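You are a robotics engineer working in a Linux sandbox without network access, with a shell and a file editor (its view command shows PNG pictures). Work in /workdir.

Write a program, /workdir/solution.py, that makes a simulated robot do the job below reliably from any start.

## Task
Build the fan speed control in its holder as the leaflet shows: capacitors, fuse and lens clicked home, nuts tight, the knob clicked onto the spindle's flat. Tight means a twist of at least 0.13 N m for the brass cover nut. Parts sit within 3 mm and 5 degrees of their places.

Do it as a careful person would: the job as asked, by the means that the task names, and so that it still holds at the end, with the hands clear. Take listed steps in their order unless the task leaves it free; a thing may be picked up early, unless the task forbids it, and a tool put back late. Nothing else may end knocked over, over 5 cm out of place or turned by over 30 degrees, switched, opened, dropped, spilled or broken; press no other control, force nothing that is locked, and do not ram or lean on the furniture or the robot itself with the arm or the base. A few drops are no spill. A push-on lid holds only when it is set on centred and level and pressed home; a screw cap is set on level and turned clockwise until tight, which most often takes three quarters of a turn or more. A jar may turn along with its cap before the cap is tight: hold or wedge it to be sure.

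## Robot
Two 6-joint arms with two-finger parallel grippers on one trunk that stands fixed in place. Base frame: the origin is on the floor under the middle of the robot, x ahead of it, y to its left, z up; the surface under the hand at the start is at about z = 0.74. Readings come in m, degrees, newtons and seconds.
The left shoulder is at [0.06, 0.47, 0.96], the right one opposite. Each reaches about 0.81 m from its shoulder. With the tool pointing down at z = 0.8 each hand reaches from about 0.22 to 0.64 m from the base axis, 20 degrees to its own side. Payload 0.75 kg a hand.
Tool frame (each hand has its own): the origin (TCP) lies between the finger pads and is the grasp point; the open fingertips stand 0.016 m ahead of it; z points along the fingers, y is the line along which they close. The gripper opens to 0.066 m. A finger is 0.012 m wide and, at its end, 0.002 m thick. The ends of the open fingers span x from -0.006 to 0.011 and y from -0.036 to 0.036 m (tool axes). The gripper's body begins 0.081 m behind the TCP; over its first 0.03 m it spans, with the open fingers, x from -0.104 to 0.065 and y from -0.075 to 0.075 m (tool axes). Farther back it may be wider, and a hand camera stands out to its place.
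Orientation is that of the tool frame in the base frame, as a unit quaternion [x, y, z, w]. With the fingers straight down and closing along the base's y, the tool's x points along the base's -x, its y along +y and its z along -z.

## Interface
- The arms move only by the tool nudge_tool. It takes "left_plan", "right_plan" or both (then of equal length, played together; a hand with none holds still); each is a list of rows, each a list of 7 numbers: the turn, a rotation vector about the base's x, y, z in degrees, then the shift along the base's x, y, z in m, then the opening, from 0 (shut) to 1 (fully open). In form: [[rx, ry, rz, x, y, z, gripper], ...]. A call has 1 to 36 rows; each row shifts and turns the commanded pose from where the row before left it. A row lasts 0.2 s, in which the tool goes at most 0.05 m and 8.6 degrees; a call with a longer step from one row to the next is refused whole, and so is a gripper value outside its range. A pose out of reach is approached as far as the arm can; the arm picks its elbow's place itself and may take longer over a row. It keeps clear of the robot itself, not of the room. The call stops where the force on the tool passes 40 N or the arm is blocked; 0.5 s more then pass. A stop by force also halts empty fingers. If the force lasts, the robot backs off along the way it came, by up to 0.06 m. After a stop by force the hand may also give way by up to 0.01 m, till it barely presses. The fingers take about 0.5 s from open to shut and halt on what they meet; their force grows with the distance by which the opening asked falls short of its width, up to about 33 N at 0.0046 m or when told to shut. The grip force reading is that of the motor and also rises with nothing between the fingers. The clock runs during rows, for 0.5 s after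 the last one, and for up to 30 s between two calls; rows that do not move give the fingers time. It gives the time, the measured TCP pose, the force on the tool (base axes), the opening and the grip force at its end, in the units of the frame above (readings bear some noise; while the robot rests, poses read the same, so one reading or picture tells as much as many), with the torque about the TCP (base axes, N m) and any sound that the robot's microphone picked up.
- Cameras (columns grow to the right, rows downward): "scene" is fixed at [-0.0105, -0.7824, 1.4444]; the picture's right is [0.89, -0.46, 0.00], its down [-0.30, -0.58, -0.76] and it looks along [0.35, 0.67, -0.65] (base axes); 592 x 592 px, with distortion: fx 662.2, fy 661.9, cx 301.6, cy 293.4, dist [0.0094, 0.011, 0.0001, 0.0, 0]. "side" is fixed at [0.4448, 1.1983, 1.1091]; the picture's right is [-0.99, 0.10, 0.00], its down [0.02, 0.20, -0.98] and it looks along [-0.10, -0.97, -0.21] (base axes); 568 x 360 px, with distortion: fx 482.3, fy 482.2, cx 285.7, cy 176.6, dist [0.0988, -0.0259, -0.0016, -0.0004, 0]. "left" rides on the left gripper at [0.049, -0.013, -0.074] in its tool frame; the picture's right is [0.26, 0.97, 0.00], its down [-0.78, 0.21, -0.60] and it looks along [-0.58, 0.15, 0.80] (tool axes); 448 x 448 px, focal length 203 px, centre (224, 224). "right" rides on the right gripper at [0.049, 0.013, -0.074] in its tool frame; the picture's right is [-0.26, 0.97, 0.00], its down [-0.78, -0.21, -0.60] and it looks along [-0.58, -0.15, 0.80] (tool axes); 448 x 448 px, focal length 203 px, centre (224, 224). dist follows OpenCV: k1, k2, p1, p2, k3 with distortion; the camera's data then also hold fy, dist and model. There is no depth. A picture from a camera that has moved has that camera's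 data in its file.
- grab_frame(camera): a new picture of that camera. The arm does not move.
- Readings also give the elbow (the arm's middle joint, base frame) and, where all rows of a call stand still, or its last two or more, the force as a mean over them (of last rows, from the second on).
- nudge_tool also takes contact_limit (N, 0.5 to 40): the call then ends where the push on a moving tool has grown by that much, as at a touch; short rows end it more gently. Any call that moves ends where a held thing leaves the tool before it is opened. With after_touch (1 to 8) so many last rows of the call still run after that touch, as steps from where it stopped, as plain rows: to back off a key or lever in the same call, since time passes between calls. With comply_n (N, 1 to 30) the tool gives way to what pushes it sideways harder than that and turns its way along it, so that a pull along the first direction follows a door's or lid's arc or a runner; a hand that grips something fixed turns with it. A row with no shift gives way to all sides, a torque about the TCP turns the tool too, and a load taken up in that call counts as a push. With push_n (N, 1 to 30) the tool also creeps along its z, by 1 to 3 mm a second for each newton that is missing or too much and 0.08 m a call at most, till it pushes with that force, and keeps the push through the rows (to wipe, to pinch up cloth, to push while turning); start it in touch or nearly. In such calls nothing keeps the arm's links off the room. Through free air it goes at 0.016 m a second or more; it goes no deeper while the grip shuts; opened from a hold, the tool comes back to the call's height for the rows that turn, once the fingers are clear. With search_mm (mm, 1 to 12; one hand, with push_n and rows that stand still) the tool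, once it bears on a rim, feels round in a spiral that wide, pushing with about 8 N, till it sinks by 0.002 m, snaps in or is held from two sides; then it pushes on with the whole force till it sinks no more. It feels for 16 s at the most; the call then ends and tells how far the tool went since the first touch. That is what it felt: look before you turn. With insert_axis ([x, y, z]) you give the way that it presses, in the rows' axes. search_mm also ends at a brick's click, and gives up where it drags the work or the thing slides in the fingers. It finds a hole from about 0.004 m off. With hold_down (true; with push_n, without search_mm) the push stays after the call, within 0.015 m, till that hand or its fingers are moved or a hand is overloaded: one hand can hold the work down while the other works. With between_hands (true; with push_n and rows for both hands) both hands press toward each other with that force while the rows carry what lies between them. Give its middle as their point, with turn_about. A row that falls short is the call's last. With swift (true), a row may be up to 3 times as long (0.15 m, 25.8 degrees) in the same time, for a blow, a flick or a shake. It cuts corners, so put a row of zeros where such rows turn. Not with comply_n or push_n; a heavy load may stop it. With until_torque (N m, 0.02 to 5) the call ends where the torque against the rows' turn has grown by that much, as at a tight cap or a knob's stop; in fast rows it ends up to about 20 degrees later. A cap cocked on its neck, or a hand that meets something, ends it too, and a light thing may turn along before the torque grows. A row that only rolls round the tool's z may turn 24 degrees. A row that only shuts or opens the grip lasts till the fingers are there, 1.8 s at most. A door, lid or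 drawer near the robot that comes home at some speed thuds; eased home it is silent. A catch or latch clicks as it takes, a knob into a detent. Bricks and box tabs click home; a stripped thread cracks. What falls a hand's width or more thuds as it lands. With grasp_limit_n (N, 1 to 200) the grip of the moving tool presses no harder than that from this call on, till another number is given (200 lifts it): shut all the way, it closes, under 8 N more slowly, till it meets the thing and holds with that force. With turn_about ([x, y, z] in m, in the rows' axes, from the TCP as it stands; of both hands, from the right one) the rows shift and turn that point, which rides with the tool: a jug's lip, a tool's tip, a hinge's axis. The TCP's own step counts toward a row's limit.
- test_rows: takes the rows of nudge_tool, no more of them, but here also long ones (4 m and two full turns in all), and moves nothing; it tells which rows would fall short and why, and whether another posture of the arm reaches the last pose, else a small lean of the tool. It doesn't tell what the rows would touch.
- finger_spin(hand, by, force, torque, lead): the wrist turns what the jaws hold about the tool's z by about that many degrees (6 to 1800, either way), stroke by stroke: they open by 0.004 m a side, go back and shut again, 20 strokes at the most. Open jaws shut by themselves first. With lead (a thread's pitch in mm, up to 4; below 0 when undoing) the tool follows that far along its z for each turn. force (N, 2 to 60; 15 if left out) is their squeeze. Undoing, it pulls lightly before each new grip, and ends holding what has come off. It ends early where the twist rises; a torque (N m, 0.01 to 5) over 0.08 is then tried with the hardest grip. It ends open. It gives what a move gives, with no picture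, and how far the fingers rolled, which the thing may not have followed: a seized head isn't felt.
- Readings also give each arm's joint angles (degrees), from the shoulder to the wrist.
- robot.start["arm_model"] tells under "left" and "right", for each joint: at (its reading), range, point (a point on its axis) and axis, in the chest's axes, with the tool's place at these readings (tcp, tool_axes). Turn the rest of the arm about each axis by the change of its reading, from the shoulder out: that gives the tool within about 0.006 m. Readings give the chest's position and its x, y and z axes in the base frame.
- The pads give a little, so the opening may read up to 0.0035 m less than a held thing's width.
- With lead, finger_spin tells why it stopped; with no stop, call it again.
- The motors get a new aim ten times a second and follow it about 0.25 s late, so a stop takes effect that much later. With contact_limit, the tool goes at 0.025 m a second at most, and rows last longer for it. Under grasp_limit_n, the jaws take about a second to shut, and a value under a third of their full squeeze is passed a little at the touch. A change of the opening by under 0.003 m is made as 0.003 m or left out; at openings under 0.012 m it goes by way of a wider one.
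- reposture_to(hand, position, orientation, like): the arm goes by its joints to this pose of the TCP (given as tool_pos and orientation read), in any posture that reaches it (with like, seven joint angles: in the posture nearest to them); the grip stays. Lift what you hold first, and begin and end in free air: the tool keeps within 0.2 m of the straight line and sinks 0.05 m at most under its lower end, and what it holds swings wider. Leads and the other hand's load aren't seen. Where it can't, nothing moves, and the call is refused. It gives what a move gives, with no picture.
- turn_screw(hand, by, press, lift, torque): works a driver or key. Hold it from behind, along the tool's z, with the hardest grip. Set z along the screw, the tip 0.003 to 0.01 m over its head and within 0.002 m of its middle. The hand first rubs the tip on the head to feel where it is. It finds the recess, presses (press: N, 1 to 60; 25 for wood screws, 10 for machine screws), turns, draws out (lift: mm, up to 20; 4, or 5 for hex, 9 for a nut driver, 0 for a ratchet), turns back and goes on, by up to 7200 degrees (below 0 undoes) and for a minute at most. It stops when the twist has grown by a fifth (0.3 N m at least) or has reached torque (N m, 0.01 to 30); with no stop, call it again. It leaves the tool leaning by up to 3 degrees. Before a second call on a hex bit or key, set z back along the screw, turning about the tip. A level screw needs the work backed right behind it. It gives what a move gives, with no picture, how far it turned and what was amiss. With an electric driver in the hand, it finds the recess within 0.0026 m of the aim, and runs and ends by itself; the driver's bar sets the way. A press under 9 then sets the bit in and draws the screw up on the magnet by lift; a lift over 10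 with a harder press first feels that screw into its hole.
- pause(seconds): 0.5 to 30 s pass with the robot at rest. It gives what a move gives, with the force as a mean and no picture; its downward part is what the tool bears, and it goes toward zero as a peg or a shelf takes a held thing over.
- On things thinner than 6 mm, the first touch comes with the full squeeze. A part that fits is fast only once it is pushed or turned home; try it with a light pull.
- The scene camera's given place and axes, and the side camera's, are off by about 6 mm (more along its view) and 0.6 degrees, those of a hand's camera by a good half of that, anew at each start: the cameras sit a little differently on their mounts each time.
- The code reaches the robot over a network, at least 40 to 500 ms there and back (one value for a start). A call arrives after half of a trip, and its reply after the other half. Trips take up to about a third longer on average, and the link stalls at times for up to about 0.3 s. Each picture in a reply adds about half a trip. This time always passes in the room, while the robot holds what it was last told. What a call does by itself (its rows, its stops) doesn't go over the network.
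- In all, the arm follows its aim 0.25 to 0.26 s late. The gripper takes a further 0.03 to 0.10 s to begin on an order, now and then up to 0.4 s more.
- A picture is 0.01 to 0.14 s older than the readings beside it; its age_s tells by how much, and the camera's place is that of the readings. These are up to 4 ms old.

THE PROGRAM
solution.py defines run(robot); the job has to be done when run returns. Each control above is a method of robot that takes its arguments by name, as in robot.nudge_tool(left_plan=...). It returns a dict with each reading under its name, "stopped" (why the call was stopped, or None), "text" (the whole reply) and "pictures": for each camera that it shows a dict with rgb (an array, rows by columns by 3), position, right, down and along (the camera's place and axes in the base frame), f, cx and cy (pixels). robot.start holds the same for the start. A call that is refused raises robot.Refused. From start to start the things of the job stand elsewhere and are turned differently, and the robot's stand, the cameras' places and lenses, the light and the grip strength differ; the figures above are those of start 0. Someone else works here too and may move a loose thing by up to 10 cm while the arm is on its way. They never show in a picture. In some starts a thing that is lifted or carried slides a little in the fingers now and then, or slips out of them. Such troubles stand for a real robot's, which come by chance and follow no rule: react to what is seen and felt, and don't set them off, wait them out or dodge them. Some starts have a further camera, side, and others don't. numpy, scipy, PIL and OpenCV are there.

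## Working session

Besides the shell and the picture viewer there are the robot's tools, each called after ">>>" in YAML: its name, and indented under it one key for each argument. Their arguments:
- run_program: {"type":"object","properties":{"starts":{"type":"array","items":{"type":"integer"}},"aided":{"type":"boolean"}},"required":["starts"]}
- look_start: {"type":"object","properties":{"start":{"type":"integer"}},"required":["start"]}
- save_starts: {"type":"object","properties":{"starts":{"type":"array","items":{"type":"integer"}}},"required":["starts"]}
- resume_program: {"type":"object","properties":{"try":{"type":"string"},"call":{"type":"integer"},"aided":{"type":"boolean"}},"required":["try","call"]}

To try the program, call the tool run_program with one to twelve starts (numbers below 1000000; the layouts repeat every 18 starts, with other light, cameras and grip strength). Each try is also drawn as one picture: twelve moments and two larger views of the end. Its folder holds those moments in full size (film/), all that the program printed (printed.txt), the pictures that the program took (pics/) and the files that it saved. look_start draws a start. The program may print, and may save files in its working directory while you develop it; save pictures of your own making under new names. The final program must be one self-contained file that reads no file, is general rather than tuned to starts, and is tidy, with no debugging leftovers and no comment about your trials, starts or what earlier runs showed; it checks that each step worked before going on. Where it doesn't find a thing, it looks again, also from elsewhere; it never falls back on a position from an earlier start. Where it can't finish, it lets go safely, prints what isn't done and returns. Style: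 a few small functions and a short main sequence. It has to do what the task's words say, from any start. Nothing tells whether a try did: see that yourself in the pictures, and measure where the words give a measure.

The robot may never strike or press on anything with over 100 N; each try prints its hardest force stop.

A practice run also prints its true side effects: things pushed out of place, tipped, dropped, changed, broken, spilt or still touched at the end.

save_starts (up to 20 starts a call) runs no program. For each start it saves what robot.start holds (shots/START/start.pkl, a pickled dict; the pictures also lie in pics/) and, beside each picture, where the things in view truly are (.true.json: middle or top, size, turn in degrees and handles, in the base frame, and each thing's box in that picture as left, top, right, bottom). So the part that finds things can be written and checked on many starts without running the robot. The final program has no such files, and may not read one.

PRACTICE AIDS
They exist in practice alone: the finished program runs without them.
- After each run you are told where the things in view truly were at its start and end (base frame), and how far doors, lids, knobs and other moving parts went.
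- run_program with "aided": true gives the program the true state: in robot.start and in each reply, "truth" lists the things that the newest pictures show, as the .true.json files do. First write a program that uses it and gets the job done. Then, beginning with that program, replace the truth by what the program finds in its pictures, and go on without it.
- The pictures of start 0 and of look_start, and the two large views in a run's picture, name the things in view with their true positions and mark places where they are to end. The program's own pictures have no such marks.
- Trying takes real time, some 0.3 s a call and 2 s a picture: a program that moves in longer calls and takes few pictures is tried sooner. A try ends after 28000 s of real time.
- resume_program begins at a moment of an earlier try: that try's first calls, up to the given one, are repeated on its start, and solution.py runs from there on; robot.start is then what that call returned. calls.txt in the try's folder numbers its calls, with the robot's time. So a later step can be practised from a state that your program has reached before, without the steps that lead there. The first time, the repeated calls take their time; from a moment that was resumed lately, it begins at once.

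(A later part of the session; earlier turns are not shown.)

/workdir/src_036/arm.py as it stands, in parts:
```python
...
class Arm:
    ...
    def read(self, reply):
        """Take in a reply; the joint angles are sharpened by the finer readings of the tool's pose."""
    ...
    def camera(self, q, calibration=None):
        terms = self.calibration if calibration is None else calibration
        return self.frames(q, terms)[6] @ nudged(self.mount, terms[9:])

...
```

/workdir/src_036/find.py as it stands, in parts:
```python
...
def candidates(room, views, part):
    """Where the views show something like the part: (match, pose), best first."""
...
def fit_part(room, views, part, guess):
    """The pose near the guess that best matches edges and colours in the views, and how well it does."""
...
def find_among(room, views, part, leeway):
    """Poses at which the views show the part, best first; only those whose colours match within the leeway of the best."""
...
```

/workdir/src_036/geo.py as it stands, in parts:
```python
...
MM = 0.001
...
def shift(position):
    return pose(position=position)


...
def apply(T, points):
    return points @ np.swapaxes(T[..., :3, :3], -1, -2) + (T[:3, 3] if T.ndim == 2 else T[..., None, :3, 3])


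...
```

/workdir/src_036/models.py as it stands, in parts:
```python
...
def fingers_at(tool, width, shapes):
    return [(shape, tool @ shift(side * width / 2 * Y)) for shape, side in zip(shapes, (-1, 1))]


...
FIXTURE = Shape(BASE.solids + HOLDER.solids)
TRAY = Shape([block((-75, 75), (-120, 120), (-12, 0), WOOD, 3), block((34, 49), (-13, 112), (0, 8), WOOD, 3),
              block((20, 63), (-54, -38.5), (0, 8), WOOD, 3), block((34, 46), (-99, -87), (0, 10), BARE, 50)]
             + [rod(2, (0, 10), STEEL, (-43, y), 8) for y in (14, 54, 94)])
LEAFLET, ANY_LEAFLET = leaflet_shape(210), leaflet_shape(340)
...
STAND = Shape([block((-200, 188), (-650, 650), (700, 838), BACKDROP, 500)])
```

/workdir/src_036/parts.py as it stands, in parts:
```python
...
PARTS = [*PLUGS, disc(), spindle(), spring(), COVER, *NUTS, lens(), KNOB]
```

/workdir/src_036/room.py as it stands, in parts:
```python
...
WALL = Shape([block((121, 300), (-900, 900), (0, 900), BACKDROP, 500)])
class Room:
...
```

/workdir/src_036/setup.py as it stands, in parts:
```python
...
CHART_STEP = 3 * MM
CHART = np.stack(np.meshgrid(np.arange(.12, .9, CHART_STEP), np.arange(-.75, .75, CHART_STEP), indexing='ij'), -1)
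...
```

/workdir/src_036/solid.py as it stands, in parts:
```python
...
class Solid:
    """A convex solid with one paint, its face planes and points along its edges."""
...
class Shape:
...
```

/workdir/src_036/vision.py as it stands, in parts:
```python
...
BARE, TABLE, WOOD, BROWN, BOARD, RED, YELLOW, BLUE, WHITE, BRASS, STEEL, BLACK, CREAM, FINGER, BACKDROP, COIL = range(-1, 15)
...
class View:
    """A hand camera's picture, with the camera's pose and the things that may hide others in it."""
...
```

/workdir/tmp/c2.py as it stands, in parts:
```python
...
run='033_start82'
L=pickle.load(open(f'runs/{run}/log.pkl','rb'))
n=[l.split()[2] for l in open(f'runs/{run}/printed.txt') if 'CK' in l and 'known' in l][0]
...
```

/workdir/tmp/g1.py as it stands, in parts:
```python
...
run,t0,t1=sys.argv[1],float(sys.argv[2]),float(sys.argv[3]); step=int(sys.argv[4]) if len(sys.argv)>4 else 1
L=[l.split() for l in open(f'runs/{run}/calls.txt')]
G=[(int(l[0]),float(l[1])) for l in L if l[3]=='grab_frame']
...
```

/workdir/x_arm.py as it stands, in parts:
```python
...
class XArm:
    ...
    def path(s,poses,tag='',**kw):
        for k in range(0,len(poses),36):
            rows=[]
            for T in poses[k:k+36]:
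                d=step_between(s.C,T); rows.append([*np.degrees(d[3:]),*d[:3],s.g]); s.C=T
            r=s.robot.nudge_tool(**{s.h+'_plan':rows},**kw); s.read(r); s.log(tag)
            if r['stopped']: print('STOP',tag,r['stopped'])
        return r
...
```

```bash
cd /workdir && cat dev.py | head -80; cat mk; cat order; grep -n "^def run" -B45 -A40 src/main.py | cut -d- -f2- | tail -100; grep -n "SPRING =" -A6 src/*.py; grep -n "COIL" src/*.py
```

```text
import pickle, time, traceback, re, os
np.set_printoptions(suppress=True, linewidth=200, precision=2)
LOG = []
QUIET = {'sight', 'survey', 'close', 'mount'}
NV = [0]
def _vd(view):
    if not hasattr(view, 'file'):
        NV[0] += 1; view.file = os.path.abspath('v%d.png' % NV[0]); cv2.imwrite(view.file, view.picture['rgb'], [cv2.IMWRITE_PNG_COMPRESSION, 1])
    return dict(pic={k: v for k, v in view.picture.items() if k != 'rgb'}, file=view.file, camera=view.camera, colour=view.table_colour, hand=view.hand, truth=view.truth)
class Abort(Exception): pass
COUNT = {}
def report(*words, view=None, views=None, part=None, **data):
    if words[0] not in QUIET: print('%5.0f' % CLOCK[0], *[round(float(w), 2) if isinstance(w, (float, np.floating)) else w for w in words], flush=True)
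    if words[0] in ('SETBACK', 'carry', 'aside'):
        key = (words[0], len(ROOM[0].fitted)); COUNT[key] = COUNT.get(key, 0) + 1
        if COUNT[key] > (9 if words[0] == 'carry' else 5) or CLOCK[0] > 6000: raise Abort(key)
    if view is not None or data or views or words[0] == 'SETBACK':
        entry = dict(kind='report', new=1, tag=words[0], words=words, t=CLOCK[0], **data)
        if view is not None: entry.update(_vd(view))
        if views: entry.update(views=[_vd(v) for v in views])
        if ROOM: entry.update(things={n: T for n, (s, T) in ROOM[0].things.items()})
        if part: entry.update(part=part.name)
        LOG.append(entry)
CLOCK, TRUTH, ROOM, REPLY = [0.], [None], [], [None]
MOUNT0 = {}
_View_init, _look, _read, _Arm_init, _Room_init = View.__init__, Arm.look, Arm.read, Arm.__init__, Room.__init__
def _vi(self, picture, *a):
    _View_init(self, picture, *a); self.picture = picture
View.__init__ = _vi
def _ri(self, robot):
    _Room_init(self, robot); ROOM[:] = [self]
Room.__init__ = _ri
_KEYS = set()
class _Spy:
    def __init__(s, robot): s._r = robot
    def __getattr__(s, n):
        f = getattr(s._r, n)
        if not callable(f) or isinstance(f, type): return f
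        def g(**k):
            r = f(**k); NCALL[0] += 1; CLOCK[0] = r.get('clock', CLOCK[0]) or CLOCK[0]; TRUTH[0] = r.get('truth') or TRUTH[0]; REPLY[0] = r
            for key in set(r) - _KEYS:
                if len(_KEYS) > 15 and not re.search('mean force|joints allow|taken|heard', key): print('   new key', key, str(r[key])[:200] if key not in ('truth', 'pictures') else '')
            _KEYS.update(r)
            heard = [l for l in r['text'].split('\n') if re.search('sound|heard|click|thud|crack', l.lower())]
            if heard: print('%5.0f' % CLOCK[0], 'SOUND', heard)
            if r.get('stopped'): print('%5.0f' % CLOCK[0], 'STOPPED', r['stopped'])
            return r
        return g
def _ai(self, robot, side):
    _Arm_init(self, _Spy(robot), side); MOUNT0[side] = self.mount; TRUTH[0] = robot.start.get('truth')
Arm.__init__ = _ai
def _lk(self):
    v = _look(self); v.hand = dict(side=self.side, tool=self.tool, width=self.width, q=self.q); v.truth = TRUTH[0]; return v
Arm.look = _lk
def _rd(self, reply):
    _read(self, reply)
    if hasattr(self, 'mount'): LOG.append(dict(kind='move', h=self.side, q=self.q, aim=self.aim, T=self.tool, F=self.force, M=self.torque, w=self.width, t=CLOCK[0]))
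Arm.read = _rd
_command = Arm.command
def _cm(self, aims, **o):
    _command(self, aims, **o); LOG[-1].update(aim=self.aim, sent=True, load=self.load is not None)
Arm.command = _cm
def dump(): pickle.dump(LOG, open('log.pkl', 'wb'))
def truth(name, tr=None):
    tr = tr or TRUTH[0] or []; tr = tr['things'] if isinstance(tr, dict) else tr
    return [t for t in tr if name in t['name']]
def describe(T):
    z = T[:3, 2]; return 'h%.0f t%.0f %s' % (np.degrees(np.arctan2(z[1], z[0])), np.degrees(np.arccos(-z[2])), 'top' if T[2, 0] > 0 else 'low')
def mmdeg(step): return step * np.repeat([1e3, 57.3], 3)

NCALL = [0]
def checkpoint(room, *tag):
    shapes = {n: s.corners for n, (s, T) in room.things.items() if n == 'table'}
    arms = [{k: v for k, v in vars(a).items() if k not in ('robot', 'load')} for a in room.arms]
    loads = [a.load and ([p.name for p in PARTS if p.shape is a.load[0]][0], a.load[1]) for a in room.arms]
    extra = {k: v for k, v in vars(room).items() if k not in ('arms', 'things')}
    pickle.dump(dict(n=NCALL[0], clock=CLOCK[0], poses={n: T for n, (s, T) in room.things.items()}, shapes=shapes, arms=arms, loads=loads, extra=extra, tag=tag), open(f'ck{NCALL[0]}.pkl', 'wb'))
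    print('%5.0f' % CLOCK[0], 'CK', NCALL[0], *tag, flush=True)
#!/bin/bash
# mk extra... : src files in order + extras -> solution.py
cd /workdir; cat $(for f in $(cat order); do echo src/$f.py; done) "$@" > solution.py; python -m py_compile solution.py && wc -l solution.py
geo kin solid vision models parts arm room setup plan find work main
            deliver(room, part, carry)
        else:
            put(room, carry.arm, part, carry.target)
    return carry.last


def install(room, part):
    """One go at fitting the part; True once it is fitted."""
    if part is KNOB and part.name not in room.fitted:
        room.spindle_turn = square_up(room, SPINDLE_TOP)
    if part.name not in room.fitted and not carry_on(room, part):
        return False
    if part in NUTS:
        checkpoint(room, 'on', part.name)
        run_down(room, part)
        checkpoint(room, 'down', part.name)
        tighten(room, part)
    room.fitted.add(part.name)
    room.things[part.name] = (part.shape, room.pose_of('base') @ part.place)
    if part is KNOB:
        square_up(room, KNOB)
    return True


def keep_at(room, step, *what):
    """Repeat the step till it is through; after a setback free the hands and begin anew."""
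    for _ in range(12):
        try:
            for arm in room.arms:
                free_hand(room, arm)
            if step(room, *what):
                return True
        except (Setback, ValueError) as setback:
            print(f'Setback: {setback}.')
            report('SETBACK', str(setback))
            checkpoint(room, 'setback')
    return False


def withdraw(room):
    for arm in room.arms:
        room.park(arm)
    return True


79:def run(robot):
    room = Room(robot)
    if keep_at(room, get_to_know):
        checkpoint(room, 'known')
        for part in PARTS:
            if not keep_at(room, install, part):
                break
            checkpoint(room, 'done', part.name)
    if not keep_at(room, withdraw):
        for arm in room.arms:
            if arm.load:
                sink_and_let_go(room, arm)
        keep_at(room, withdraw)
    missing = [part.name for part in PARTS if part.name not in room.fitted]
    print(f'Not fitted: {", ".join(missing)}.' if missing else 'The fan speed control is built.')
src/find.py:165:    unusual = min(abs(T[2, 2] - part.rests[0][2, 2]), 1.5) * (part.paint != COIL)
src/parts.py:122:    return Part('spring', [rod(5.65, (0, 15.3), COIL)], at(0, -38, 17.2), 24, [UP, FLAT],
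src/vision.py:5:BARE, TABLE, WOOD, BROWN, BOARD, RED, YELLOW, BLUE, WHITE, BRASS, STEEL, BLACK, CREAM, FINGER, BACKDROP, COIL = range(-1, 15)
src/vision.py:6:FAMILIES = (WHITE, STEEL, COIL, CREAM, BLACK, BARE), (YELLOW, BRASS), (RED,), (BLUE,), (WOOD,), (BLACK, BROWN)
src/vision.py:16:          COIL: ((.03, .05), -1, 2, .22, -3., 1.)}
src/vision.py:63:        if paint == COIL:
src/vision.py:81:            if paint == COIL:
```

```bash
cd /workdir && cat fb.py | head -60; echo ------; cat fb2.py | head -50; echo -----; for r in 028_start43 032_start61 033_start79 033_start97; do echo $r; ls runs/$r | grep -c . ; ls runs/$r/log.pkl; grep -n "spring" runs/$r/printed.txt | head -14 | cut -c1-170; done; sed -n 80,140p dev.py; nproc
```

```text
from dv import *
from scipy.optimize import least_squares
W=[65.9,25.9,12.9,0]
far=dict(A={0:(294,130),1:(1271,110),2:(402,738),3:(1325,731)},B={0:(312,163),1:(1284,144),2:(413,773)},H={0:(273,199),1:(1259,180),2:(393,808)},K={0:(172,567),1:(1204,557),2:(358,1190),3:(1312,1185)},N={0:(84,370),1:(1133,344),2:(288,972),3:(1252,964)},M={0:(75,288),1:(1122,257),2:(272,880),3:(1238,868)},E={0:(159,608),1:(1198,600),2:(353,1233),3:(1308,1229)},R={1:(897,405),2:(87,1025),3:(1090,1005)},S={2:(118,1117),3:(1120,1108)},Q={0:(215,575),1:(1236,570),2:(380,1210)})
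near=dict(A={0:(581,55),1:(1384,78),2:(458,722)},B={0:(584,92)},H={0:(619,120),1:(1406,146)},K={0:(854,519),1:(1546,533)},M={0:(800,128),1:(1464,180)},N={1:(1490,288)},S={1:(1606,413),2:(568,1060),3:(1336,1080)},T={1:(1492,166),2:(500,822),3:(1292,843)},U={2:(790,747),3:(1560,773)},V={3:(1716,1040),2:(930,1030)},E={0:(884,568),1:(1563,580)})
names=sorted({*far,*near})
e=[e for e in pics('005_start0','finger') if e['h']=='right'][0]; M0=orth(inverse(e['T'])@campose(e['pic']))
def res(x):
    cam=nudged(M0,np.r_[0,x[0]*MM,0,np.radians(x[1:4])]); r=list(x[1:4]/.3)
    Xs=dict(zip(names,x[4:].reshape(-1,3)))
    for sg,D in((-1,far),(1,near)):
        for n,o in D.items():
            for k,p in o.items():
                uv=(np.array(p)-[896*(k%2),636*(k//2)]+.5)/2-.5+[0,130]
                P=Xs[n]*[1,sg,1]+[0,sg*W[k]/2,0]
                r+=list(proj(cam,P*MM)[0]-uv)
    return np.array(r)
s=least_squares(res,np.r_[0,0,0,0,np.tile([10,1,-20.],len(names))],loss='soft_l1')
print(s.x[:4],np.abs(s.fun).mean())
for n,v in zip(names,s.x[4:].reshape(-1,3)): print(n,v.round(1))
------
from dv import *
from scipy.optimize import least_squares
def mount(h):
    s=1 if h=='right' else -1
    return orth(pose([[-.256*s,-.776,-.5765],[.9667,-.2055*s,-.1525*s],[0,-.596,.803]],[.049,.013*s,-.074]))
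groups=[]
for r in ('005_start0','005_start5','005_start9','005_start13'):
    for h in ('left','right'):
        groups.append((h,[(e['pic']['rgb'],e['w']) for e in pics(r,'finger') if e['h']==h][:3]))
for i in range(1,18):
    d=pickle.load(open(f'shots/{i}/start.pkl','rb'))
    if i in (5,9,13): continue
    for h in ('left','right'): groups.append((h,[(d['pictures'][h]['rgb'],.0659)]))
# xa, xb, zt, ya(outer at tip), Mx,My (z=-40), Qx,Qy (z=-55), yin
g=np.array([8.,-1.5,15,.8,20,18,-22,7,0.2])
def lines(g):
    xa,xb,zt,ya,Mx,My,Qx,Qy,yi=g
    return [((xa,ya,zt),(Mx,My,-40),.03,.7,24),((xb,yi,zt),(Qx,Qy,-55),.03,.8,24),((xa,yi,zt),(xb,yi,zt),.2,.8,6)]
def pts(g,w):
    P=[];D=[]
    for sg in(-1,1):
        for a,b,u0,u1,n in lines(g):
            a,b=[(np.array(v)*[1,sg,1]*MM+[0,sg*w/2,0]) for v in (a,b)]
            P.append(a+(b-a)*np.linspace(u0,u1,n)[:,None]); D.append(np.tile(unit(b-a)*.0015,(n,1)))
    return np.vstack(P),np.vstack(D)
off=np.zeros((len(groups),6))
def cam(k,o): return nudged(mount(groups[k][0]),np.r_[o[:3]*MM,np.radians(o[3:])])
# coarse
for k,(h,ims) in enumerate(groups):
    rgb,w=ims[0]; L=cv2.GaussianBlur(np.log(rgb.mean(2)+10).astype(np.float32),(0,0),1.5); P,D=pts(g,w); best=[]
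    for o in np.mgrid[-9:10:1.5,-9:10:1.5,-9:10:3].reshape(3,-1).T:
        c=cam(k,np.r_[o,0,0,0]); uv=proj(c,P)[0]; t=unit(proj(c,P+D)[0]-uv); n=np.c_[-t[:,1],t[:,0]]
        sg=np.repeat([1,-1,-1,-1,1,1],[24,24,6,24,24,6])[:,None]
        f=lambda u: L[u[:,1].round().clip(0,447).astype(int),u[:,0].round().clip(0,447).astype(int)]
        best.append((np.clip(f(uv+2*n*sg)-f(uv-2*n*sg),-.5,.5).sum(),*o))
    off[k,:3]=max(best)[1:]
for R in (8,6,4,3,2,1.5):
    obs=[]
    for k,(h,ims) in enumerate(groups):
        for rgb,w in ims:
            P,D=pts(g,w); c=cam(k,off[k]); uv=proj(c,P)[0]; t=proj(c,P+D)[0]-uv
            n,s,wt=peaks(rgb,uv,t,R); wt=wt*(np.abs(uv-C0)<218).all(1); obs.append((k,w,uv+n*s[:,None],n,np.sqrt(wt)))
    def res(x):
        o=x[9:].reshape(-1,6); cs=[cam(k,o[k]) for k in range(len(o))]
        return np.concatenate([((proj(cs[k],pts(x[:9],w)[0])[0]-u)*n).sum(1)*wt for k,w,u,n,wt in obs]+[(o/[4,4,4,.3,.3,.3]).ravel()*.5])
    s=least_squares(res,np.r_[g,off.ravel()],loss='cauchy',f_scale=R/3,max_nfev=5)
    g=s.x[:9]; off=s.x[9:].reshape(-1,6); print(R,g.round(2),np.median(np.abs(s.fun)))
print(off.round(1)); print(off.mean(0),off.std(0))
-----
028_start43
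118
runs/028_start43/log.pkl
14:  155 find spring [(0.39, 0.39), (0.44, 0.12)]
032_start61
144
runs/032_start61/log.pkl
14:  168 find spring [(0.34, 0.22)]
184: 1032 neighbour spring 0.15 113.01 [-0.29  1.53  0.   -0.    0.   -0.28]
240: 1254 inspect spring 3 0.7 0.5
241: 1254 off spring 213.52 -38.66 89.98
242: 1254 carry spring left 12.6 h-28 t38 low h-0 t52 top True
243: 1268 approach spring 0.64 [ 1.36 -0.95  0.1   0.    0.    0.6 ]
247: 1284 load spring 1 [0.6  0.77 0.78] [-0.36  0.06 -0.18  0.03  0.    0.02]
248: 1294 load spring 0 [0.62 0.68 0.76] [-0. -0. -0. -0.  0. -0.]
253: 1306 load spring 0 [0.7  0.76 0.74] [-0. -0. -0. -0.  0. -0.]
265: 1346 placed spring [0.76 0.56 0.33] [ 0.84 -0.39  2.69 -0.7  -1.32 -0.01] None
266: 1346 off spring 0.72 2.69 1.49
267: 1346 CK 460 done spring
033_start79
280
runs/033_start79/log.pkl
14:  161 find spring [(0.13, 0.34)]
270: 1412 find spring [(0.5, -0.0)]
271:Setback: the spring is not to be seen.
272: 1412 SETBACK the spring is not to be seen
274: 1468 find spring [(0.71, 0.29)]
275: 1489 inspect spring 3 0.57 0.19
276: 1489 off spring 212.4 -38.66 89.93
277: 1489 carry spring left 12.6 h-33 t38 top h0 t52 low True
278: 1497 approach spring 0.68 [-0.06  0.28 -0.03 -0.   -0.    0.62]
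282: 1513 load spring 1 [0.54 0.66 0.67] [ 0.36  0.06  0.18  0.01  0.   -0.01]
283: 1526 load spring 0 [0.48 0.49 0.54] [ 0. -0.  0.  0. -0. -0.]
288: 1537 load spring 0 [0.56 0.58 0.58] [ 0. -0.  0.  0. -0. -0.]
300: 1570 placed spring [0.71 0.42 0.28] [ 0.77 -0.26  0.38  1.74 -0.34 -1.34] None
301: 1570 off spring 0.88 0.37 1.77
033_start97
280
runs/033_start97/log.pkl
14:  168 find spring [(0.67, 0.15), (0.59, 0.08)]
194: 1102 neighbour spring 0.57 110.11 [ 0.52  0.43 -0.   -0.   -0.   -0.63]
288: 1431 inspect spring 3 0.6 0.33
289: 1431 off spring 212.35 -38.64 89.8
290: 1431 carry spring left 12.6 h-31 t38 low h-0 t52 top True
291: 1442 approach spring 0.54 [ 0.06  0.35 -0.01  0.    0.    1.63]
297: 1465 load spring 1 [0.49 0.61 0.64] [-0.4   0.04 -0.21  0.   -0.   -0.01]
298: 1475 load spring 0 [0.67 0.68 0.69] [0. 0. 0. 0. 0. 0.]
303: 1487 load spring 0 [0.72 0.7  0.71] [ 0.  0.  0.  0. -0.  0.]
315: 1522 placed spring [0.63 0.39 0.33] [ 0.81  0.23  0.38  0.59 -0.66  0.4 ] None
316: 1522 off spring 0.74 0.38 0.88
317: 1522 CK 523 done spring
    print('%5.0f' % CLOCK[0], 'CK', NCALL[0], *tag, flush=True)
def restore(robot, path):
    d = pickle.load(open(path, 'rb')); room = Room.__new__(Room); ROOM[:] = [room]
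    shapes = dict(base=FIXTURE, tray=TRAY, leaflet=LEAFLET, wall=WALL, stand=STAND, table=Shape([Solid(d['shapes']['table'] / MM, TABLE, 999)]), **{p.name: p.shape for p in PARTS})
    room.things = {n: (shapes[n], T) for n, T in d['poses'].items()}; room.screwed = set(); room.taken_spots, room.false_alarms, room.spindle_turn = [], 0, 0; room.failed_grasps = {p.name: [] for p in PARTS}; vars(room).update(d['extra']); room.arms = []; room.screwed = room.screwed if isinstance(room.screwed, dict) else {n: 2300 for n in room.screwed}
    for state, load in zip(d['arms'], d['loads']):
        a = Arm.__new__(Arm); a.wary = False; vars(a).update(state); a.robot = _Spy(robot); a.load = load and (shapes[load[0]], load[1]); room.arms.append(a)
    NCALL[0], CLOCK[0] = d['n'], d['clock']
    return room, d['tag']
def resumed(robot):
    """The checkpoint that fits the clock of a resumed try."""
    import glob
    clock = robot.start.get('clock') or 0
    if clock < 1: return None
    for path in sorted(glob.glob('/workdir/runs/*/ck*.pkl'), reverse=True):
        d = pickle.load(open(path, 'rb'))
        if abs(d['clock'] - clock) < 1.5 and d['shapes'] and all(np.abs(np.abs(np.array(robot.start[a['side'] + '_joint angles'])[[0, 1, 3, 4, 5, 6]]) - np.abs(a['q'])).max() < 1.5 for a in d['arms']):
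            print('resumed', path); return restore(robot, path)
    raise SystemExit('no checkpoint at %s' % clock)
TN={'blue capacitor':'blue film','yellow capacitor':'yellow film','red capacitor':'red film','contact disc':'disc','cover':'cream','near nut':'nut','far nut':'nut'}
def truth_of(part, T):
    t = min(truth(TN.get(part.name, part.name)), key=lambda t: np.linalg.norm(t['centre'] - T[:3, 3]), default=None)
    return t and (t['centre'], t['yaw'], t['tilt'])
_run, _Room = run, Room
def run(robot):
    global Room, get_to_know
    t0 = time.time(); got = resumed(robot)
    if got: Room, get_to_know = (lambda robot: got[0]), (lambda room: True)
    try: _run(robot)
    except Abort as a: print('ABORT', a)
    except Exception: traceback.print_exc(file=__import__('sys').stdout)
    finally:
        dump(); print('real', time.time() - t0, 'cpu', time.process_time())
    print(' ' * 2500)
2
```

```bash
cd /workdir && grep -n "def careful" -B2 -A12 src/room.py; grep -n "^def lookouts" -A16 src/setup.py; sed -n 1,8p src/setup.py; sed -n 104,112p src/setup.py; grep -n "def take_turn" -A14 src/room.py; cat dv.py | head -40; ls runs/033_start79/ck*.pkl | head -30; cat mkfinal.py | head -40
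```

```text
25-
26-    @contextmanager
27:    def careful(self):
28-        """Keep well above the table while it isn't known what stands on it."""
29-        self.things['unexplored'] = (UNEXPLORED, shift(TABLE_Z * Z))
30-        try:
31-            yield
32-        finally:
33-            del self.things['unexplored']
34-
35-    @contextmanager
36-    def trying(self, part, grasp):
37-        """Remember the grasp if what is done with it fails."""
38-        try:
39-            yield
68:def lookouts(arm, target, distance, headings, tilts, flips, row=-.45):
69-    """Tool poses from which the camera has the target at this distance, in the free part of its picture."""
70-    heading, tilt, flip = np.array(list(product(headings, tilts, flips)), float).T
71-    return hand_pose(target, heading, tilt, flip) @ shift(-apply(arm.mount, distance * unit(np.array([0, row, 1]))))
72-
73-
74-def first_look(room, arm):
75-    """Find the base and the camera's place on the hand, from well above the table."""
76-    for x, y, tilt in ((.3, .02, 15), (.38, .02, 25), (.28, .15, 5), (.33, -.1, 20), (.4, .2, 20)):
77-        room.travel(arm, arm.joints(hand_pose([x, y * arm.sign, 1.], 0, tilt)))
78-        if not arm.sightings:
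79-            views = []
80-            for width in (.03, FULL_WIDTH):
81-                arm.grip(width)
82-                views.append((arm.look(), arm.width))
83-            find_mount(arm, views)
84-        if sight_base(room, arm, .05 if arm is room.arms[0] else 0, range(-180, 180, 6)):


# ---------------------------------------------------------------- getting to know the hands and the table

CHART_STEP = 3 * MM
CHART = np.stack(np.meshgrid(np.arange(.12, .9, CHART_STEP), np.arange(-.75, .75, CHART_STEP), indexing='ij'), -1)


        sight_base(room, arm, .05 if arm is room.arms[0] else 0, yaw + np.arange(-8, 9, 4))


def look_at(room, arm, target, distance, unlike=(), row=-.45, wish=-2 * Z):
    """A picture of the target, or None if it is out of reach. The line of sight differs from those of the unlike
    views, and is near the wish: the nearer, the longer that is."""
    poses = lookouts(arm, target, distance, range(-180, 180, 15), range(0, 56, 9), (0, 180), row)
    q = arm.joints(poses)
    sights = unit(target - (poses @ arm.mount)[:, :3, 3])
94:    def take_turn(self, arm):
95-        """Clear the other arm out of the way."""
96-        other = self.arms[arm is self.arms[0]]
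97-        if other.tool[1, 3] * other.sign < .38 or other.tool[2, 3] < .98:
98-            self.park(other)
99-
100-
101-def detours(arm, ends):
102-    """Paths between two sets of joint angles, ever more lifted, tucked in and drawn back at their ends."""
103-    pairs = lambda *values: sorted(product(values, repeat=2), key=sum)
104-    for back, tuck, lift in product(pairs(0, .06), (0, .5, 1), pairs(0, 7, 15, 28, 45)):
105-        drawn = arm.joints(shift(np.outer(back, .6 * Z - X)) @ arm.frames(ends)[6]).clip(*JOINT_STOPS)
106-        drawn = np.where(np.abs(drawn - ends).max(1, keepdims=True) < 60, drawn, ends)
107-        vias = drawn - np.outer(lift, np.eye(6)[1])
108-        vias[:, 1:3] += tuck * ([-15, 115] - vias[:, 1:3])
exec(open('/workdir/src/geo.py').read()); exec(open('/workdir/src/kin.py').read()); exec(open('/workdir/src/solid.py').read())
from tl import *
F=203.; C0=223.5
def campose(pic): return pose(np.array([pic[a] for a in('right','down','along')]).T,pic['position'])
def orth(T):
    u,_,v=np.linalg.svd(T[:3,:3]); return pose(u@v,T[:3,3])
def proj(cam,P):
    c=(P-cam[:3,3])@cam[:3,:3]; return c[...,:2]/c[...,2:]*F+C0, c[...,2]
def rays(cam,uv): return unit(np.c_[(uv-C0)/F,np.ones(len(uv))])@cam[:3,:3].T
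def visible(cam,shape,T,others=()):
    eye=cam[:3,3]; idx=np.flatnonzero(shape.outline(apply(inverse(T),eye)))
    P=apply(T,shape.edges[idx,0]); uv,z=proj(cam,P)
    ok=(z>.01)&(np.abs(uv-C0)<220).all(1); idx,P,uv=idx[ok],P[ok],uv[ok]
    d=np.linalg.norm(P-eye,axis=1); depth,_=cast([(shape,T),*others],eye,(P-eye)/d[:,None])
    ok=depth>d-.0003; idx,P,uv=idx[ok],P[ok],uv[ok]
    t=proj(cam,P+shape.edges[idx,1]@T[:3,:3].T)[0]-uv
    return idx,P,uv,t
def overlay(rgb,cam,scene,box=None,s=3,g=.7,others=()):
    x0,y0,x1,y1=box or (0,0,448,448)
    im=up(gam(rgb[y0:y1,x0:x1],g),s).copy()
    for k,(sh,T) in enumerate(scene):
        idx,P,uv,t=visible(cam,sh,T,[o for j,o in enumerate(scene) if j!=k]+list(others))
        for a in uv: cv2.circle(im,tuple(np.round(((a-[x0,y0]+.5)*s-.5)*16).astype(int)),12,(255,0,255),-1,cv2.LINE_AA,4)
    return im
def peaks(rgb,uv,t,R):
    n=unit(np.c_[-t[:,1],t[:,0]]); s=np.arange(-R-1,R+1.01,.25)
    pr=0
    for k in (-.7,0,.7):
        g=(uv[:,None]+n[:,None]*s[None,:,None]+k*unit(t)[:,None]).astype(np.float32)
        pr=pr+cv2.remap(rgb.astype(np.float32),g[...,0],g[...,1],cv2.INTER_CUBIC)/3
    gr=np.linalg.norm(pr[:,6:]-pr[:,:-6],axis=2); ss=s[3:-3]
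    sc=gr*np.exp(-.5*(ss/R)**2); k=sc.argmax(1).clip(1,len(ss)-2); i=np.arange(len(k))
    for _ in range(2): k=(k+np.where(gr[i,k+1]>gr[i,k],1,np.where(gr[i,k-1]>gr[i,k],-1,0))).clip(1,len(ss)-2)
    a,b,c=gr[i,k-1],gr[i,k],gr[i,k+1]; ok=(b>=a)&(b>=c)&(b>8)
    return n,ss[k]+.25*np.clip(.5*(a-c)/np.minimum(a-2*b+c,-1e-6),-.5,.5),ok*np.minimum(b/25,1)*np.minimum(np.linalg.norm(t,axis=1)/2,1)
def fitcam(rgb,cam,shape,T=np.eye(4),others=lambda cam:(),sched=(5,4,3,2,2,1.5,1.5)):
    for R in sched:
        idx,P,uv,t=visible(cam,shape,T,others(cam))
        n,s,w=peaks(rgb,uv,t,R)
        Jm=np.array([((proj(nudged(cam,e*1e-5),P)[0]-uv)*n).sum(1)/1e-5 for e in np.eye(6)]).T
runs/033_start79/ck1096.pkl
runs/033_start79/ck1154.pkl
runs/033_start79/ck1209.pkl
runs/033_start79/ck1261.pkl
runs/033_start79/ck130.pkl
runs/033_start79/ck211.pkl
runs/033_start79/ck286.pkl
runs/033_start79/ck406.pkl
runs/033_start79/ck444.pkl
runs/033_start79/ck480.pkl
runs/033_start79/ck513.pkl
runs/033_start79/ck583.pkl
runs/033_start79/ck647.pkl
runs/033_start79/ck685.pkl
runs/033_start79/ck78.pkl
runs/033_start79/ck788.pkl
runs/033_start79/ck860.pkl
runs/033_start79/ck896.pkl
import re, ast, builtins, sys
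out = sys.argv[1] if len(sys.argv) > 1 else 'solution.py'
text = ''.join(open(f'/workdir/src/{n}.py').read() for n in open('/workdir/order').read().split())
lines = [l for l in text.split('\n') if not re.match(r'\s*((if fit|for view in views): )?(report|checkpoint)\(', l)]
text = '\n'.join(lines)
assert not re.search(r'report\(|checkpoint|mmdeg|describe|truth|MOUNT0', text)
tree = ast.parse(text)
stored = {n.id for n in ast.walk(tree) if isinstance(n, ast.Name) and isinstance(n.ctx, ast.Store)} | {n.name for n in ast.walk(tree) if isinstance(n, (ast.FunctionDef, ast.ClassDef, ast.ExceptHandler))} | {n.arg for n in ast.walk(tree) if isinstance(n, ast.arg)} | {(a.asname or a.name) for n in ast.walk(tree) if isinstance(n, (ast.Import, ast.ImportFrom)) for a in n.names}
loaded = {n.id for n in ast.walk(tree) if isinstance(n, ast.Name) and isinstance(n.ctx, ast.Load)}
attrs = {n.attr for n in ast.walk(tree) if isinstance(n, ast.Attribute) and isinstance(n.ctx, ast.Load)}
print('undefined', loaded - stored - set(dir(builtins)))
print('unused', sorted(n for n in stored - loaded - attrs if n))
print('unused attrs', {n.attr for n in ast.walk(tree) if isinstance(n, ast.Attribute) and isinstance(n.ctx, ast.Store)} - attrs)
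for f in ast.walk(tree):
    if isinstance(f, ast.FunctionDef):
        st = {n.id for n in ast.walk(f) if isinstance(n, ast.Name) and isinstance(n.ctx, ast.Store)} | {a.arg for a in f.args.args}
        ld = {n.id for n in ast.walk(f) if isinstance(n, ast.Name) and isinstance(n.ctx, ast.Load)}
        if st - ld - {'_', 'self'}: print('  in', f.name, st - ld - {'_', 'self'})
print('long lines', [(k + 1, len(l)) for k, l in enumerate(lines) if len(l) > 130])
open(out, 'w').write(text); print(len(lines), 'lines')
```

```bash
cd /workdir && grep -n "UNEXPLORED =" src/*.py; grep -n "def fingers" -A5 src/*.py; grep -n "def look(" -A12 src/arm.py; cat > tmp/e1.py <<'E'
import pickle,sys,glob,os
for n in open('/workdir/order').read().split(): exec(open(f'/workdir/src/{n}.py').read())
np.set_printoptions(suppress=True,precision=3,linewidth=200)
def report(*w,**k): print('   ',*w)
def load(run,before):
    L=pickle.load(open(f'runs/{run}/log.pkl','rb'))
    d=pickle.load(open(sorted(glob.glob(f'runs/{run}/ck*.pkl'))[0],'rb'))
    shapes=dict(base=FIXTURE,tray=TRAY,leaflet=LEAFLET,wall=WALL,stand=STAND,table=Shape([Solid(d['shapes']['table']/MM,TABLE,999)]),**{p.name:p.shape for p in PARTS})
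    room=Room.__new__(Room); vars(room).update(d['extra'])
    return L,shapes,room
def mk(run,e):
    pic=dict(e['pic'],rgb=cv2.imread(f'runs/{run}/'+os.path.basename(e['file'])))
    return View(pic,e['camera'],fingers_at(e['hand']['tool'],e['hand']['width']),e['colour'])
E
grep -n "FINGER" src/models.py src/arm.py | head
```

```text
src/room.py:8:UNEXPLORED = Shape([block((0, 1000), (-1000, 1000), (0, 75), TABLE, 500)])
src/models.py:14:def fingers_at(tool, width, shapes):
src/models.py-15-    return [(shape, tool @ shift(side * width / 2 * Y)) for shape, side in zip(shapes, (-1, 1))]
src/models.py-16-
src/models.py-17-
src/models.py-18-def pad(x, y, half_x, half_y, paint):
src/models.py-19-    return block((x - half_x, x + half_x), (y - half_y, y + half_y), (-.1, .04), paint)
81:    def look(self):
82-        reply = self.robot.grab_frame(camera=self.side)
83-        self.heard += reply.get('heard', '')
84-        fingers = fingers_at(self.tool, self.width, FINGER_MASKS)
85-        view = View(reply['pictures'][self.side], self.camera(self.q), fingers, self.table_colour)
86-        self.table_colour = view.table_colour
87-        return view
88-
89-    def lead(self, q, ways):
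90-        """How far the command must lead the joints at q while they move in the given ways."""
91-        load = gravity_load(self.shoulder, q)
92-        return SAG + SAG_PER_LOAD * load + ways * (FRICTION + FRICTION_PER_LOAD * np.abs(load))
93-
src/models.py:11:    return Shape([Solid(np.multiply(corners, (1, side, 1)), FINGER) for corners in (blade, knuckle)])
src/models.py:48:FINGERS = [finger_shape(side) for side in (-1, 1)]
src/models.py:49:FINGER_MASKS = [finger_shape(side, 1.) for side in (-1, 1)]
src/models.py:57:HAND_BODY = Shape([block(x, y, z, FINGER, 50) for x, y, z in (
src/models.py:59:    ((-30, 30), (-42, 42), (-150, -95)), ((20, 66), (-28, 28), (-110, -74)))] + [rod(42, (-235, -140), FINGER, sides=8)])
src/arm.py:84:        fingers = fingers_at(self.tool, self.width, FINGER_MASKS)
```

```bash
cd /workdir && sed -i "s/e\['hand'\]\['width'\])/e['hand']['width'],FINGER_MASKS)/" tmp/e1.py && cat > tmp/e2.py <<'E'
exec(open('/workdir/tmp/e1.py').read())
import time
for run in sys.argv[1:]:
    L,shapes,room=load(run,0)
    ins=[e for e in L if e.get('tag')=='inspect' and e.get('part')=='spring'][0]
    room.things={n:(shapes[n],T) for n,T in ins['things'].items() if n not in('spring','unexplored')}
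    mid=apply(ins['T'],SPRING.shape.middle); k=np.unravel_index(np.linalg.norm(CHART-mid[:2],axis=2).argmin(),CHART.shape[:2])
    print(run,mid,'inland',room.inland[k],'front',CHART[room.inland[:,k[1]].astype(bool).argmax(),k[1]])
    close=[mk(run,v) for v in ins['views']]
    print([np.linalg.norm(v.camera[:3,3]-mid).round(3) for v in close])
    for name,vs in (('all',close),('0',close[:1]),('1',close[1:2]),('2',close[2:])):
        t=time.time(); c=candidates(room,vs,SPRING)
        print(name,[(round(float(m),2),round(1e3*np.linalg.norm(apply(T,SPRING.shape.middle)-mid))) for m,T in c])
        print('  ->',[round(1e3*np.linalg.norm(apply(T,SPRING.shape.middle)-mid)) for T in find_among(room,vs,SPRING,.5)],round(time.time()-t,1),flush=True)
E
(timeout 100 ./py tmp/e2.py 033_start79 > tmp/o1 2>&1 & timeout 100 ./py tmp/e2.py 033_start97 032_start61 > tmp/o2 2>&1; wait); cat tmp/o1 tmp/o2
```

```text
Traceback (most recent call last):
  File "/workdir/tmp/e2.py", line 7, in <module>
    mid=apply(ins['T'],SPRING.shape.middle); k=np.unravel_index(np.linalg.norm(CHART-mid[:2],axis=2).argmin(),CHART.shape[:2])
                       ^^^^^^
NameError: name 'SPRING' is not defined
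Traceback (most recent call last):
  File "/workdir/tmp/e2.py", line 7, in <module>
    mid=apply(ins['T'],SPRING.shape.middle); k=np.unravel_index(np.linalg.norm(CHART-mid[:2],axis=2).argmin(),CHART.shape[:2])
                       ^^^^^^
NameError: name 'SPRING' is not defined
```

```bash
cd /workdir && echo "SPRING=[p for p in PARTS if p.name=='spring'][0]" >> tmp/e1.py; (timeout 100 ./py tmp/e2.py 033_start79 > tmp/o1 2>&1 & timeout 100 ./py tmp/e2.py 033_start97 032_start61 > tmp/o2 2>&1; wait); cat tmp/o1 tmp/o2
```

```text
033_start79 [0.399 0.113 0.746] inland 0.0 front [0.402 0.114]
[np.float64(0.144), np.float64(0.122), np.float64(0.12)]
all [(0.29, 156), (0.28, 153), (0.26, 252), (0.16, 327)]
    find spring [(0.54, 0.23), (0.53, 0.23), (0.6, 0.25), (0.34, 0.12)]
  -> [246, 152, 152, 329] 5.9
0 [(0.3, 153), (0.27, 153), (0.26, 251), (0.21, 211)]
    find spring [(0.54, 0.23), (0.52, 0.2), (0.63, 0.2), (0.6, 0.21)]
  -> [250, 223, 152, 150] 4.6
1 [(0.16, 327), (0.15, 329), (0.01, 152), (-0.08, 275)]
    find spring [(0.34, 0.12), (0.32, 0.12), (0.0, 0.01)]
  -> [329] 3.9
2 []
    find spring []
  -> [] 0.2
033_start97 [0.404 0.118 0.745] inland 0.003 front [0.405 0.117]
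[np.float64(0.148), np.float64(0.129), np.float64(0.126)]
all [(0.33, 280), (0.33, 279), (0.33, 1), (0.25, 209)]
    find spring [(0.35, 0.3), (0.32, 0.32), (0.59, 0.32), (0.4, 0.05)]
  -> [0, 276] 8.2
0 [(0.32, 1), (0.1, 141), (-0.03, 165), (-0.15, 137)]
    find spring [(0.67, 0.31), (0.51, 0.06)]
  -> [1] 3.2
1 [(0.22, 258), (0.22, 250), (0.13, 200), (0.0, 189)]
    find spring [(0.46, 0.09), (0.38, 0.15), (0.38, 0.07)]
  -> [264] 3.8
2 [(0.63, 1), (0.37, 202), (0.33, 280), (-0.15, 167)]
    find spring [(0.58, 0.63), (0.44, 0.3), (0.34, 0.3)]
  -> [1, 200, 274] 3.7
032_start61 [0.401 0.116 0.745] inland 0.003 front [0.402 0.117]
[np.float64(0.147), np.float64(0.114), np.float64(0.116)]
all [(0.47, 1), (0.2, 274), (-0.04, 223), (-0.04, 225)]
    find spring [(0.7, 0.49), (0.5, 0.18), (0.42, 0.12)]
  -> [0, 269, 259] 6.7
0 [(0.66, 0), (0.05, 147), (0.05, 146)]
    find spring [(0.7, 0.68)]
  -> [0] 2.0
1 [(0.47, 23), (-0.08, 214), (-0.09, 156)]
    find spring [(0.25, 0.46)]
  -> [] 1.8
2 [(0.7, 2), (0.2, 274), (0.08, 253), (-0.05, 225)]
    find spring [(0.73, 0.67)]
  -> [1] 2.4
```

```bash
cd /workdir && cat > tmp/e3.py <<'E'
exec(open('/workdir/tmp/e1.py').read())
import time
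for run in sys.argv[1:]:
    L,shapes,room=load(run,0)
    ins=[e for e in L if e.get('tag')=='inspect' and e.get('part')=='spring'][0]
    mid=apply(ins['T'],SPRING.shape.middle)
    close=[mk(run,v) for v in ins['views']]
    sur=[e for e in L if e.get('tag')=='survey']
    survey_views=[mk(run,e) for e in sur]
    inland=room.inland
    for cells in (5,):
      for name,vs,things in (('survey',survey_views,sur[0]['things']),('close',close,ins['things']),('0',close[:1],ins['things']),('1',close[1:2],ins['things']),('2',close[2:],ins['things'])):
        room.things={n:(shapes[n],T) for n,T in things.items() if n not in('spring','unexplored')}
        room.things['table']=(shapes['table'],shift(-cells*CHART_STEP*X)@things['table']); room.inland=np.roll(inland,-cells,0)
        t=time.time(); c=candidates(room,vs,SPRING)
        print(run,cells,name,[(round(float(m),2),round(1e3*np.linalg.norm(apply(T,SPRING.shape.middle)-mid))) for m,T in c])
        print('  ->',[round(1e3*np.linalg.norm(apply(T,SPRING.shape.middle)-mid)) for T in find_among(room,vs,SPRING,.5)],round(time.time()-t,1),flush=True)
      T,share,match=fit_part(room,close,SPRING,ins['T']); print('  inspect',share,match,1e3*(apply(T,SPRING.shape.middle)-mid))
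      for dy in (-.04,.03,.06):
        T,share,match=fit_part(room,close,SPRING,shift(dy*Y)@ins['T']); print('  false inspect',round(share,2),round(match,2),1e3*(apply(T,SPRING.shape.middle)-mid))
E
(timeout 150 ./py tmp/e3.py 033_start79 > tmp/o1 2>&1 & timeout 150 ./py tmp/e3.py 033_start97 032_start61 > tmp/o2 2>&1; wait); cat tmp/o1 tmp/o2
```

```text
033_start79 5 survey [(0.77, 8), (0.58, 136), (0.49, 211), (0.47, 88)]
    find spring [(0.55, 0.68), (0.36, 0.54), (0.24, 0.43), (0.31, 0.53)]
  -> [7, 133] 29.0
033_start79 5 close [(0.67, 2), (0.66, 3), (0.48, 121), (0.27, 46)]
    find spring [(0.56, 0.65), (0.56, 0.65), (0.21, 0.28), (0.22, 0.26)]
  -> [0, 0] 12.2
033_start79 5 0 [(0.77, 5), (0.77, 81), (0.29, 156), (0.26, 252)]
    find spring [(0.37, 0.76), (0.64, 0.71)]
  -> [0, 83] 3.2
033_start79 5 1 [(0.87, 2), (0.79, 5), (0.74, 46), (0.72, 119)]
    find spring [(0.64, 0.73), (0.64, 0.73), (0.31, 0.71), (0.28, 0.72)]
  -> [0, 1] 4.3
033_start79 5 2 [(0.72, 6), (0.53, 18), (0.47, 46), (0.46, 45)]
    find spring [(0.55, 0.42), (0.37, 0.71), (0.3, 0.44), (0.31, 0.44)]
  -> [1, 6] 4.2
  inspect 0.5617787312333439 0.649569825656037 [0.043 0.036 0.026]
  false inspect 0.31 0.48 [-6.656 -5.978  3.76 ]
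  false inspect 0.56 0.65 [-0.001 -0.003 -0.019]
  false inspect 0.24 0.24 [-6.739 51.938  0.522]
033_start97 5 survey [(0.47, 2), (0.23, 538), (0.02, 215), (-0.04, 64)]
    find spring [(0.65, 0.44), (0.26, 0.21), (0.59, 0.08)]
  -> [1] 26.4
033_start97 5 close [(0.55, 1), (0.33, 280), (0.33, 279), (0.25, 209)]
    find spring [(0.58, 0.55), (0.34, 0.29), (0.3, 0.27), (0.32, 0.23)]
  -> [0, 274] 8.5
033_start97 5 0 [(0.5, 2), (0.47, 69), (0.1, 141), (-0.04, 162)]
    find spring [(0.65, 0.5), (0.32, 0.39), (0.49, 0.03)]
  -> [1] 3.9
033_start97 5 1 [(0.59, 2), (0.44, 5), (0.21, 256), (0.16, 190)]
    find spring [(0.51, 0.56), (0.54, 0.51), (0.37, 0.15), (0.41, 0.06)]
  -> [2, 2, 264] 4.3
033_start97 5 2 [(0.63, 1), (0.62, 1), (0.36, 200), (0.04, 211)]
    find spring [(0.58, 0.63), (0.6, 0.62), (0.44, 0.3)]
  -> [1, 1, 200] 4.0
  inspect 0.5872362314577804 0.5505614261933055 [ 0.027 -0.053 -0.076]
  false inspect 0.26 0.16 [-12.978 -69.017   0.859]
  false inspect 0.5 0.44 [-0.829  0.029  2.596]
  false inspect 0.2 0.1 [-11.591  40.192   0.956]
032_start61 5 survey [(0.79, 2), (0.47, 350), (0.44, 297), (0.41, 140)]
    find spring [(0.55, 0.43), (0.28, 0.45), (0.23, 0.41), (0.22, 0.39)]
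  -> [4] 28.2
032_start61 5 close [(0.78, 1), (0.71, 297), (0.71, 297), (0.63, 221)]
    find spring [(0.69, 0.79), (0.31, 0.7), (0.29, 0.7), (0.32, 0.62)]
  -> [0] 7.2
032_start61 5 0 [(0.73, 0), (0.68, 73), (0.67, 80), (0.49, 33)]
    find spring [(0.68, 0.75), (0.46, 0.65), (0.43, 0.64), (0.46, 0.46)]
  -> [0, 72, 73, 21] 4.2
032_start61 5 1 [(0.87, 5), (0.87, 5), (0.51, 58), (0.46, 51)]
    find spring [(0.71, 0.83), (0.53, 0.85), (0.32, 0.48), (0.23, 0.45)]
  -> [3, 6] 4.0
032_start61 5 2 [(0.85, 1), (0.84, 0), (0.71, 298), (0.71, 294)]
    find spring [(0.71, 0.84), (0.72, 0.85), (0.32, 0.71), (0.29, 0.7)]
  -> [0, 1] 4.4
  inspect 0.6919748469907113 0.7865055275436443 [-0.005 -0.009 -0.004]
  false inspect 0.24 0.24 [-15.053 -45.421   0.334]
  false inspect 0.67 0.79 [-0.003 -0.029 -0.083]
  false inspect 0.27 0.27 [-14.545  68.956  -0.349]
```

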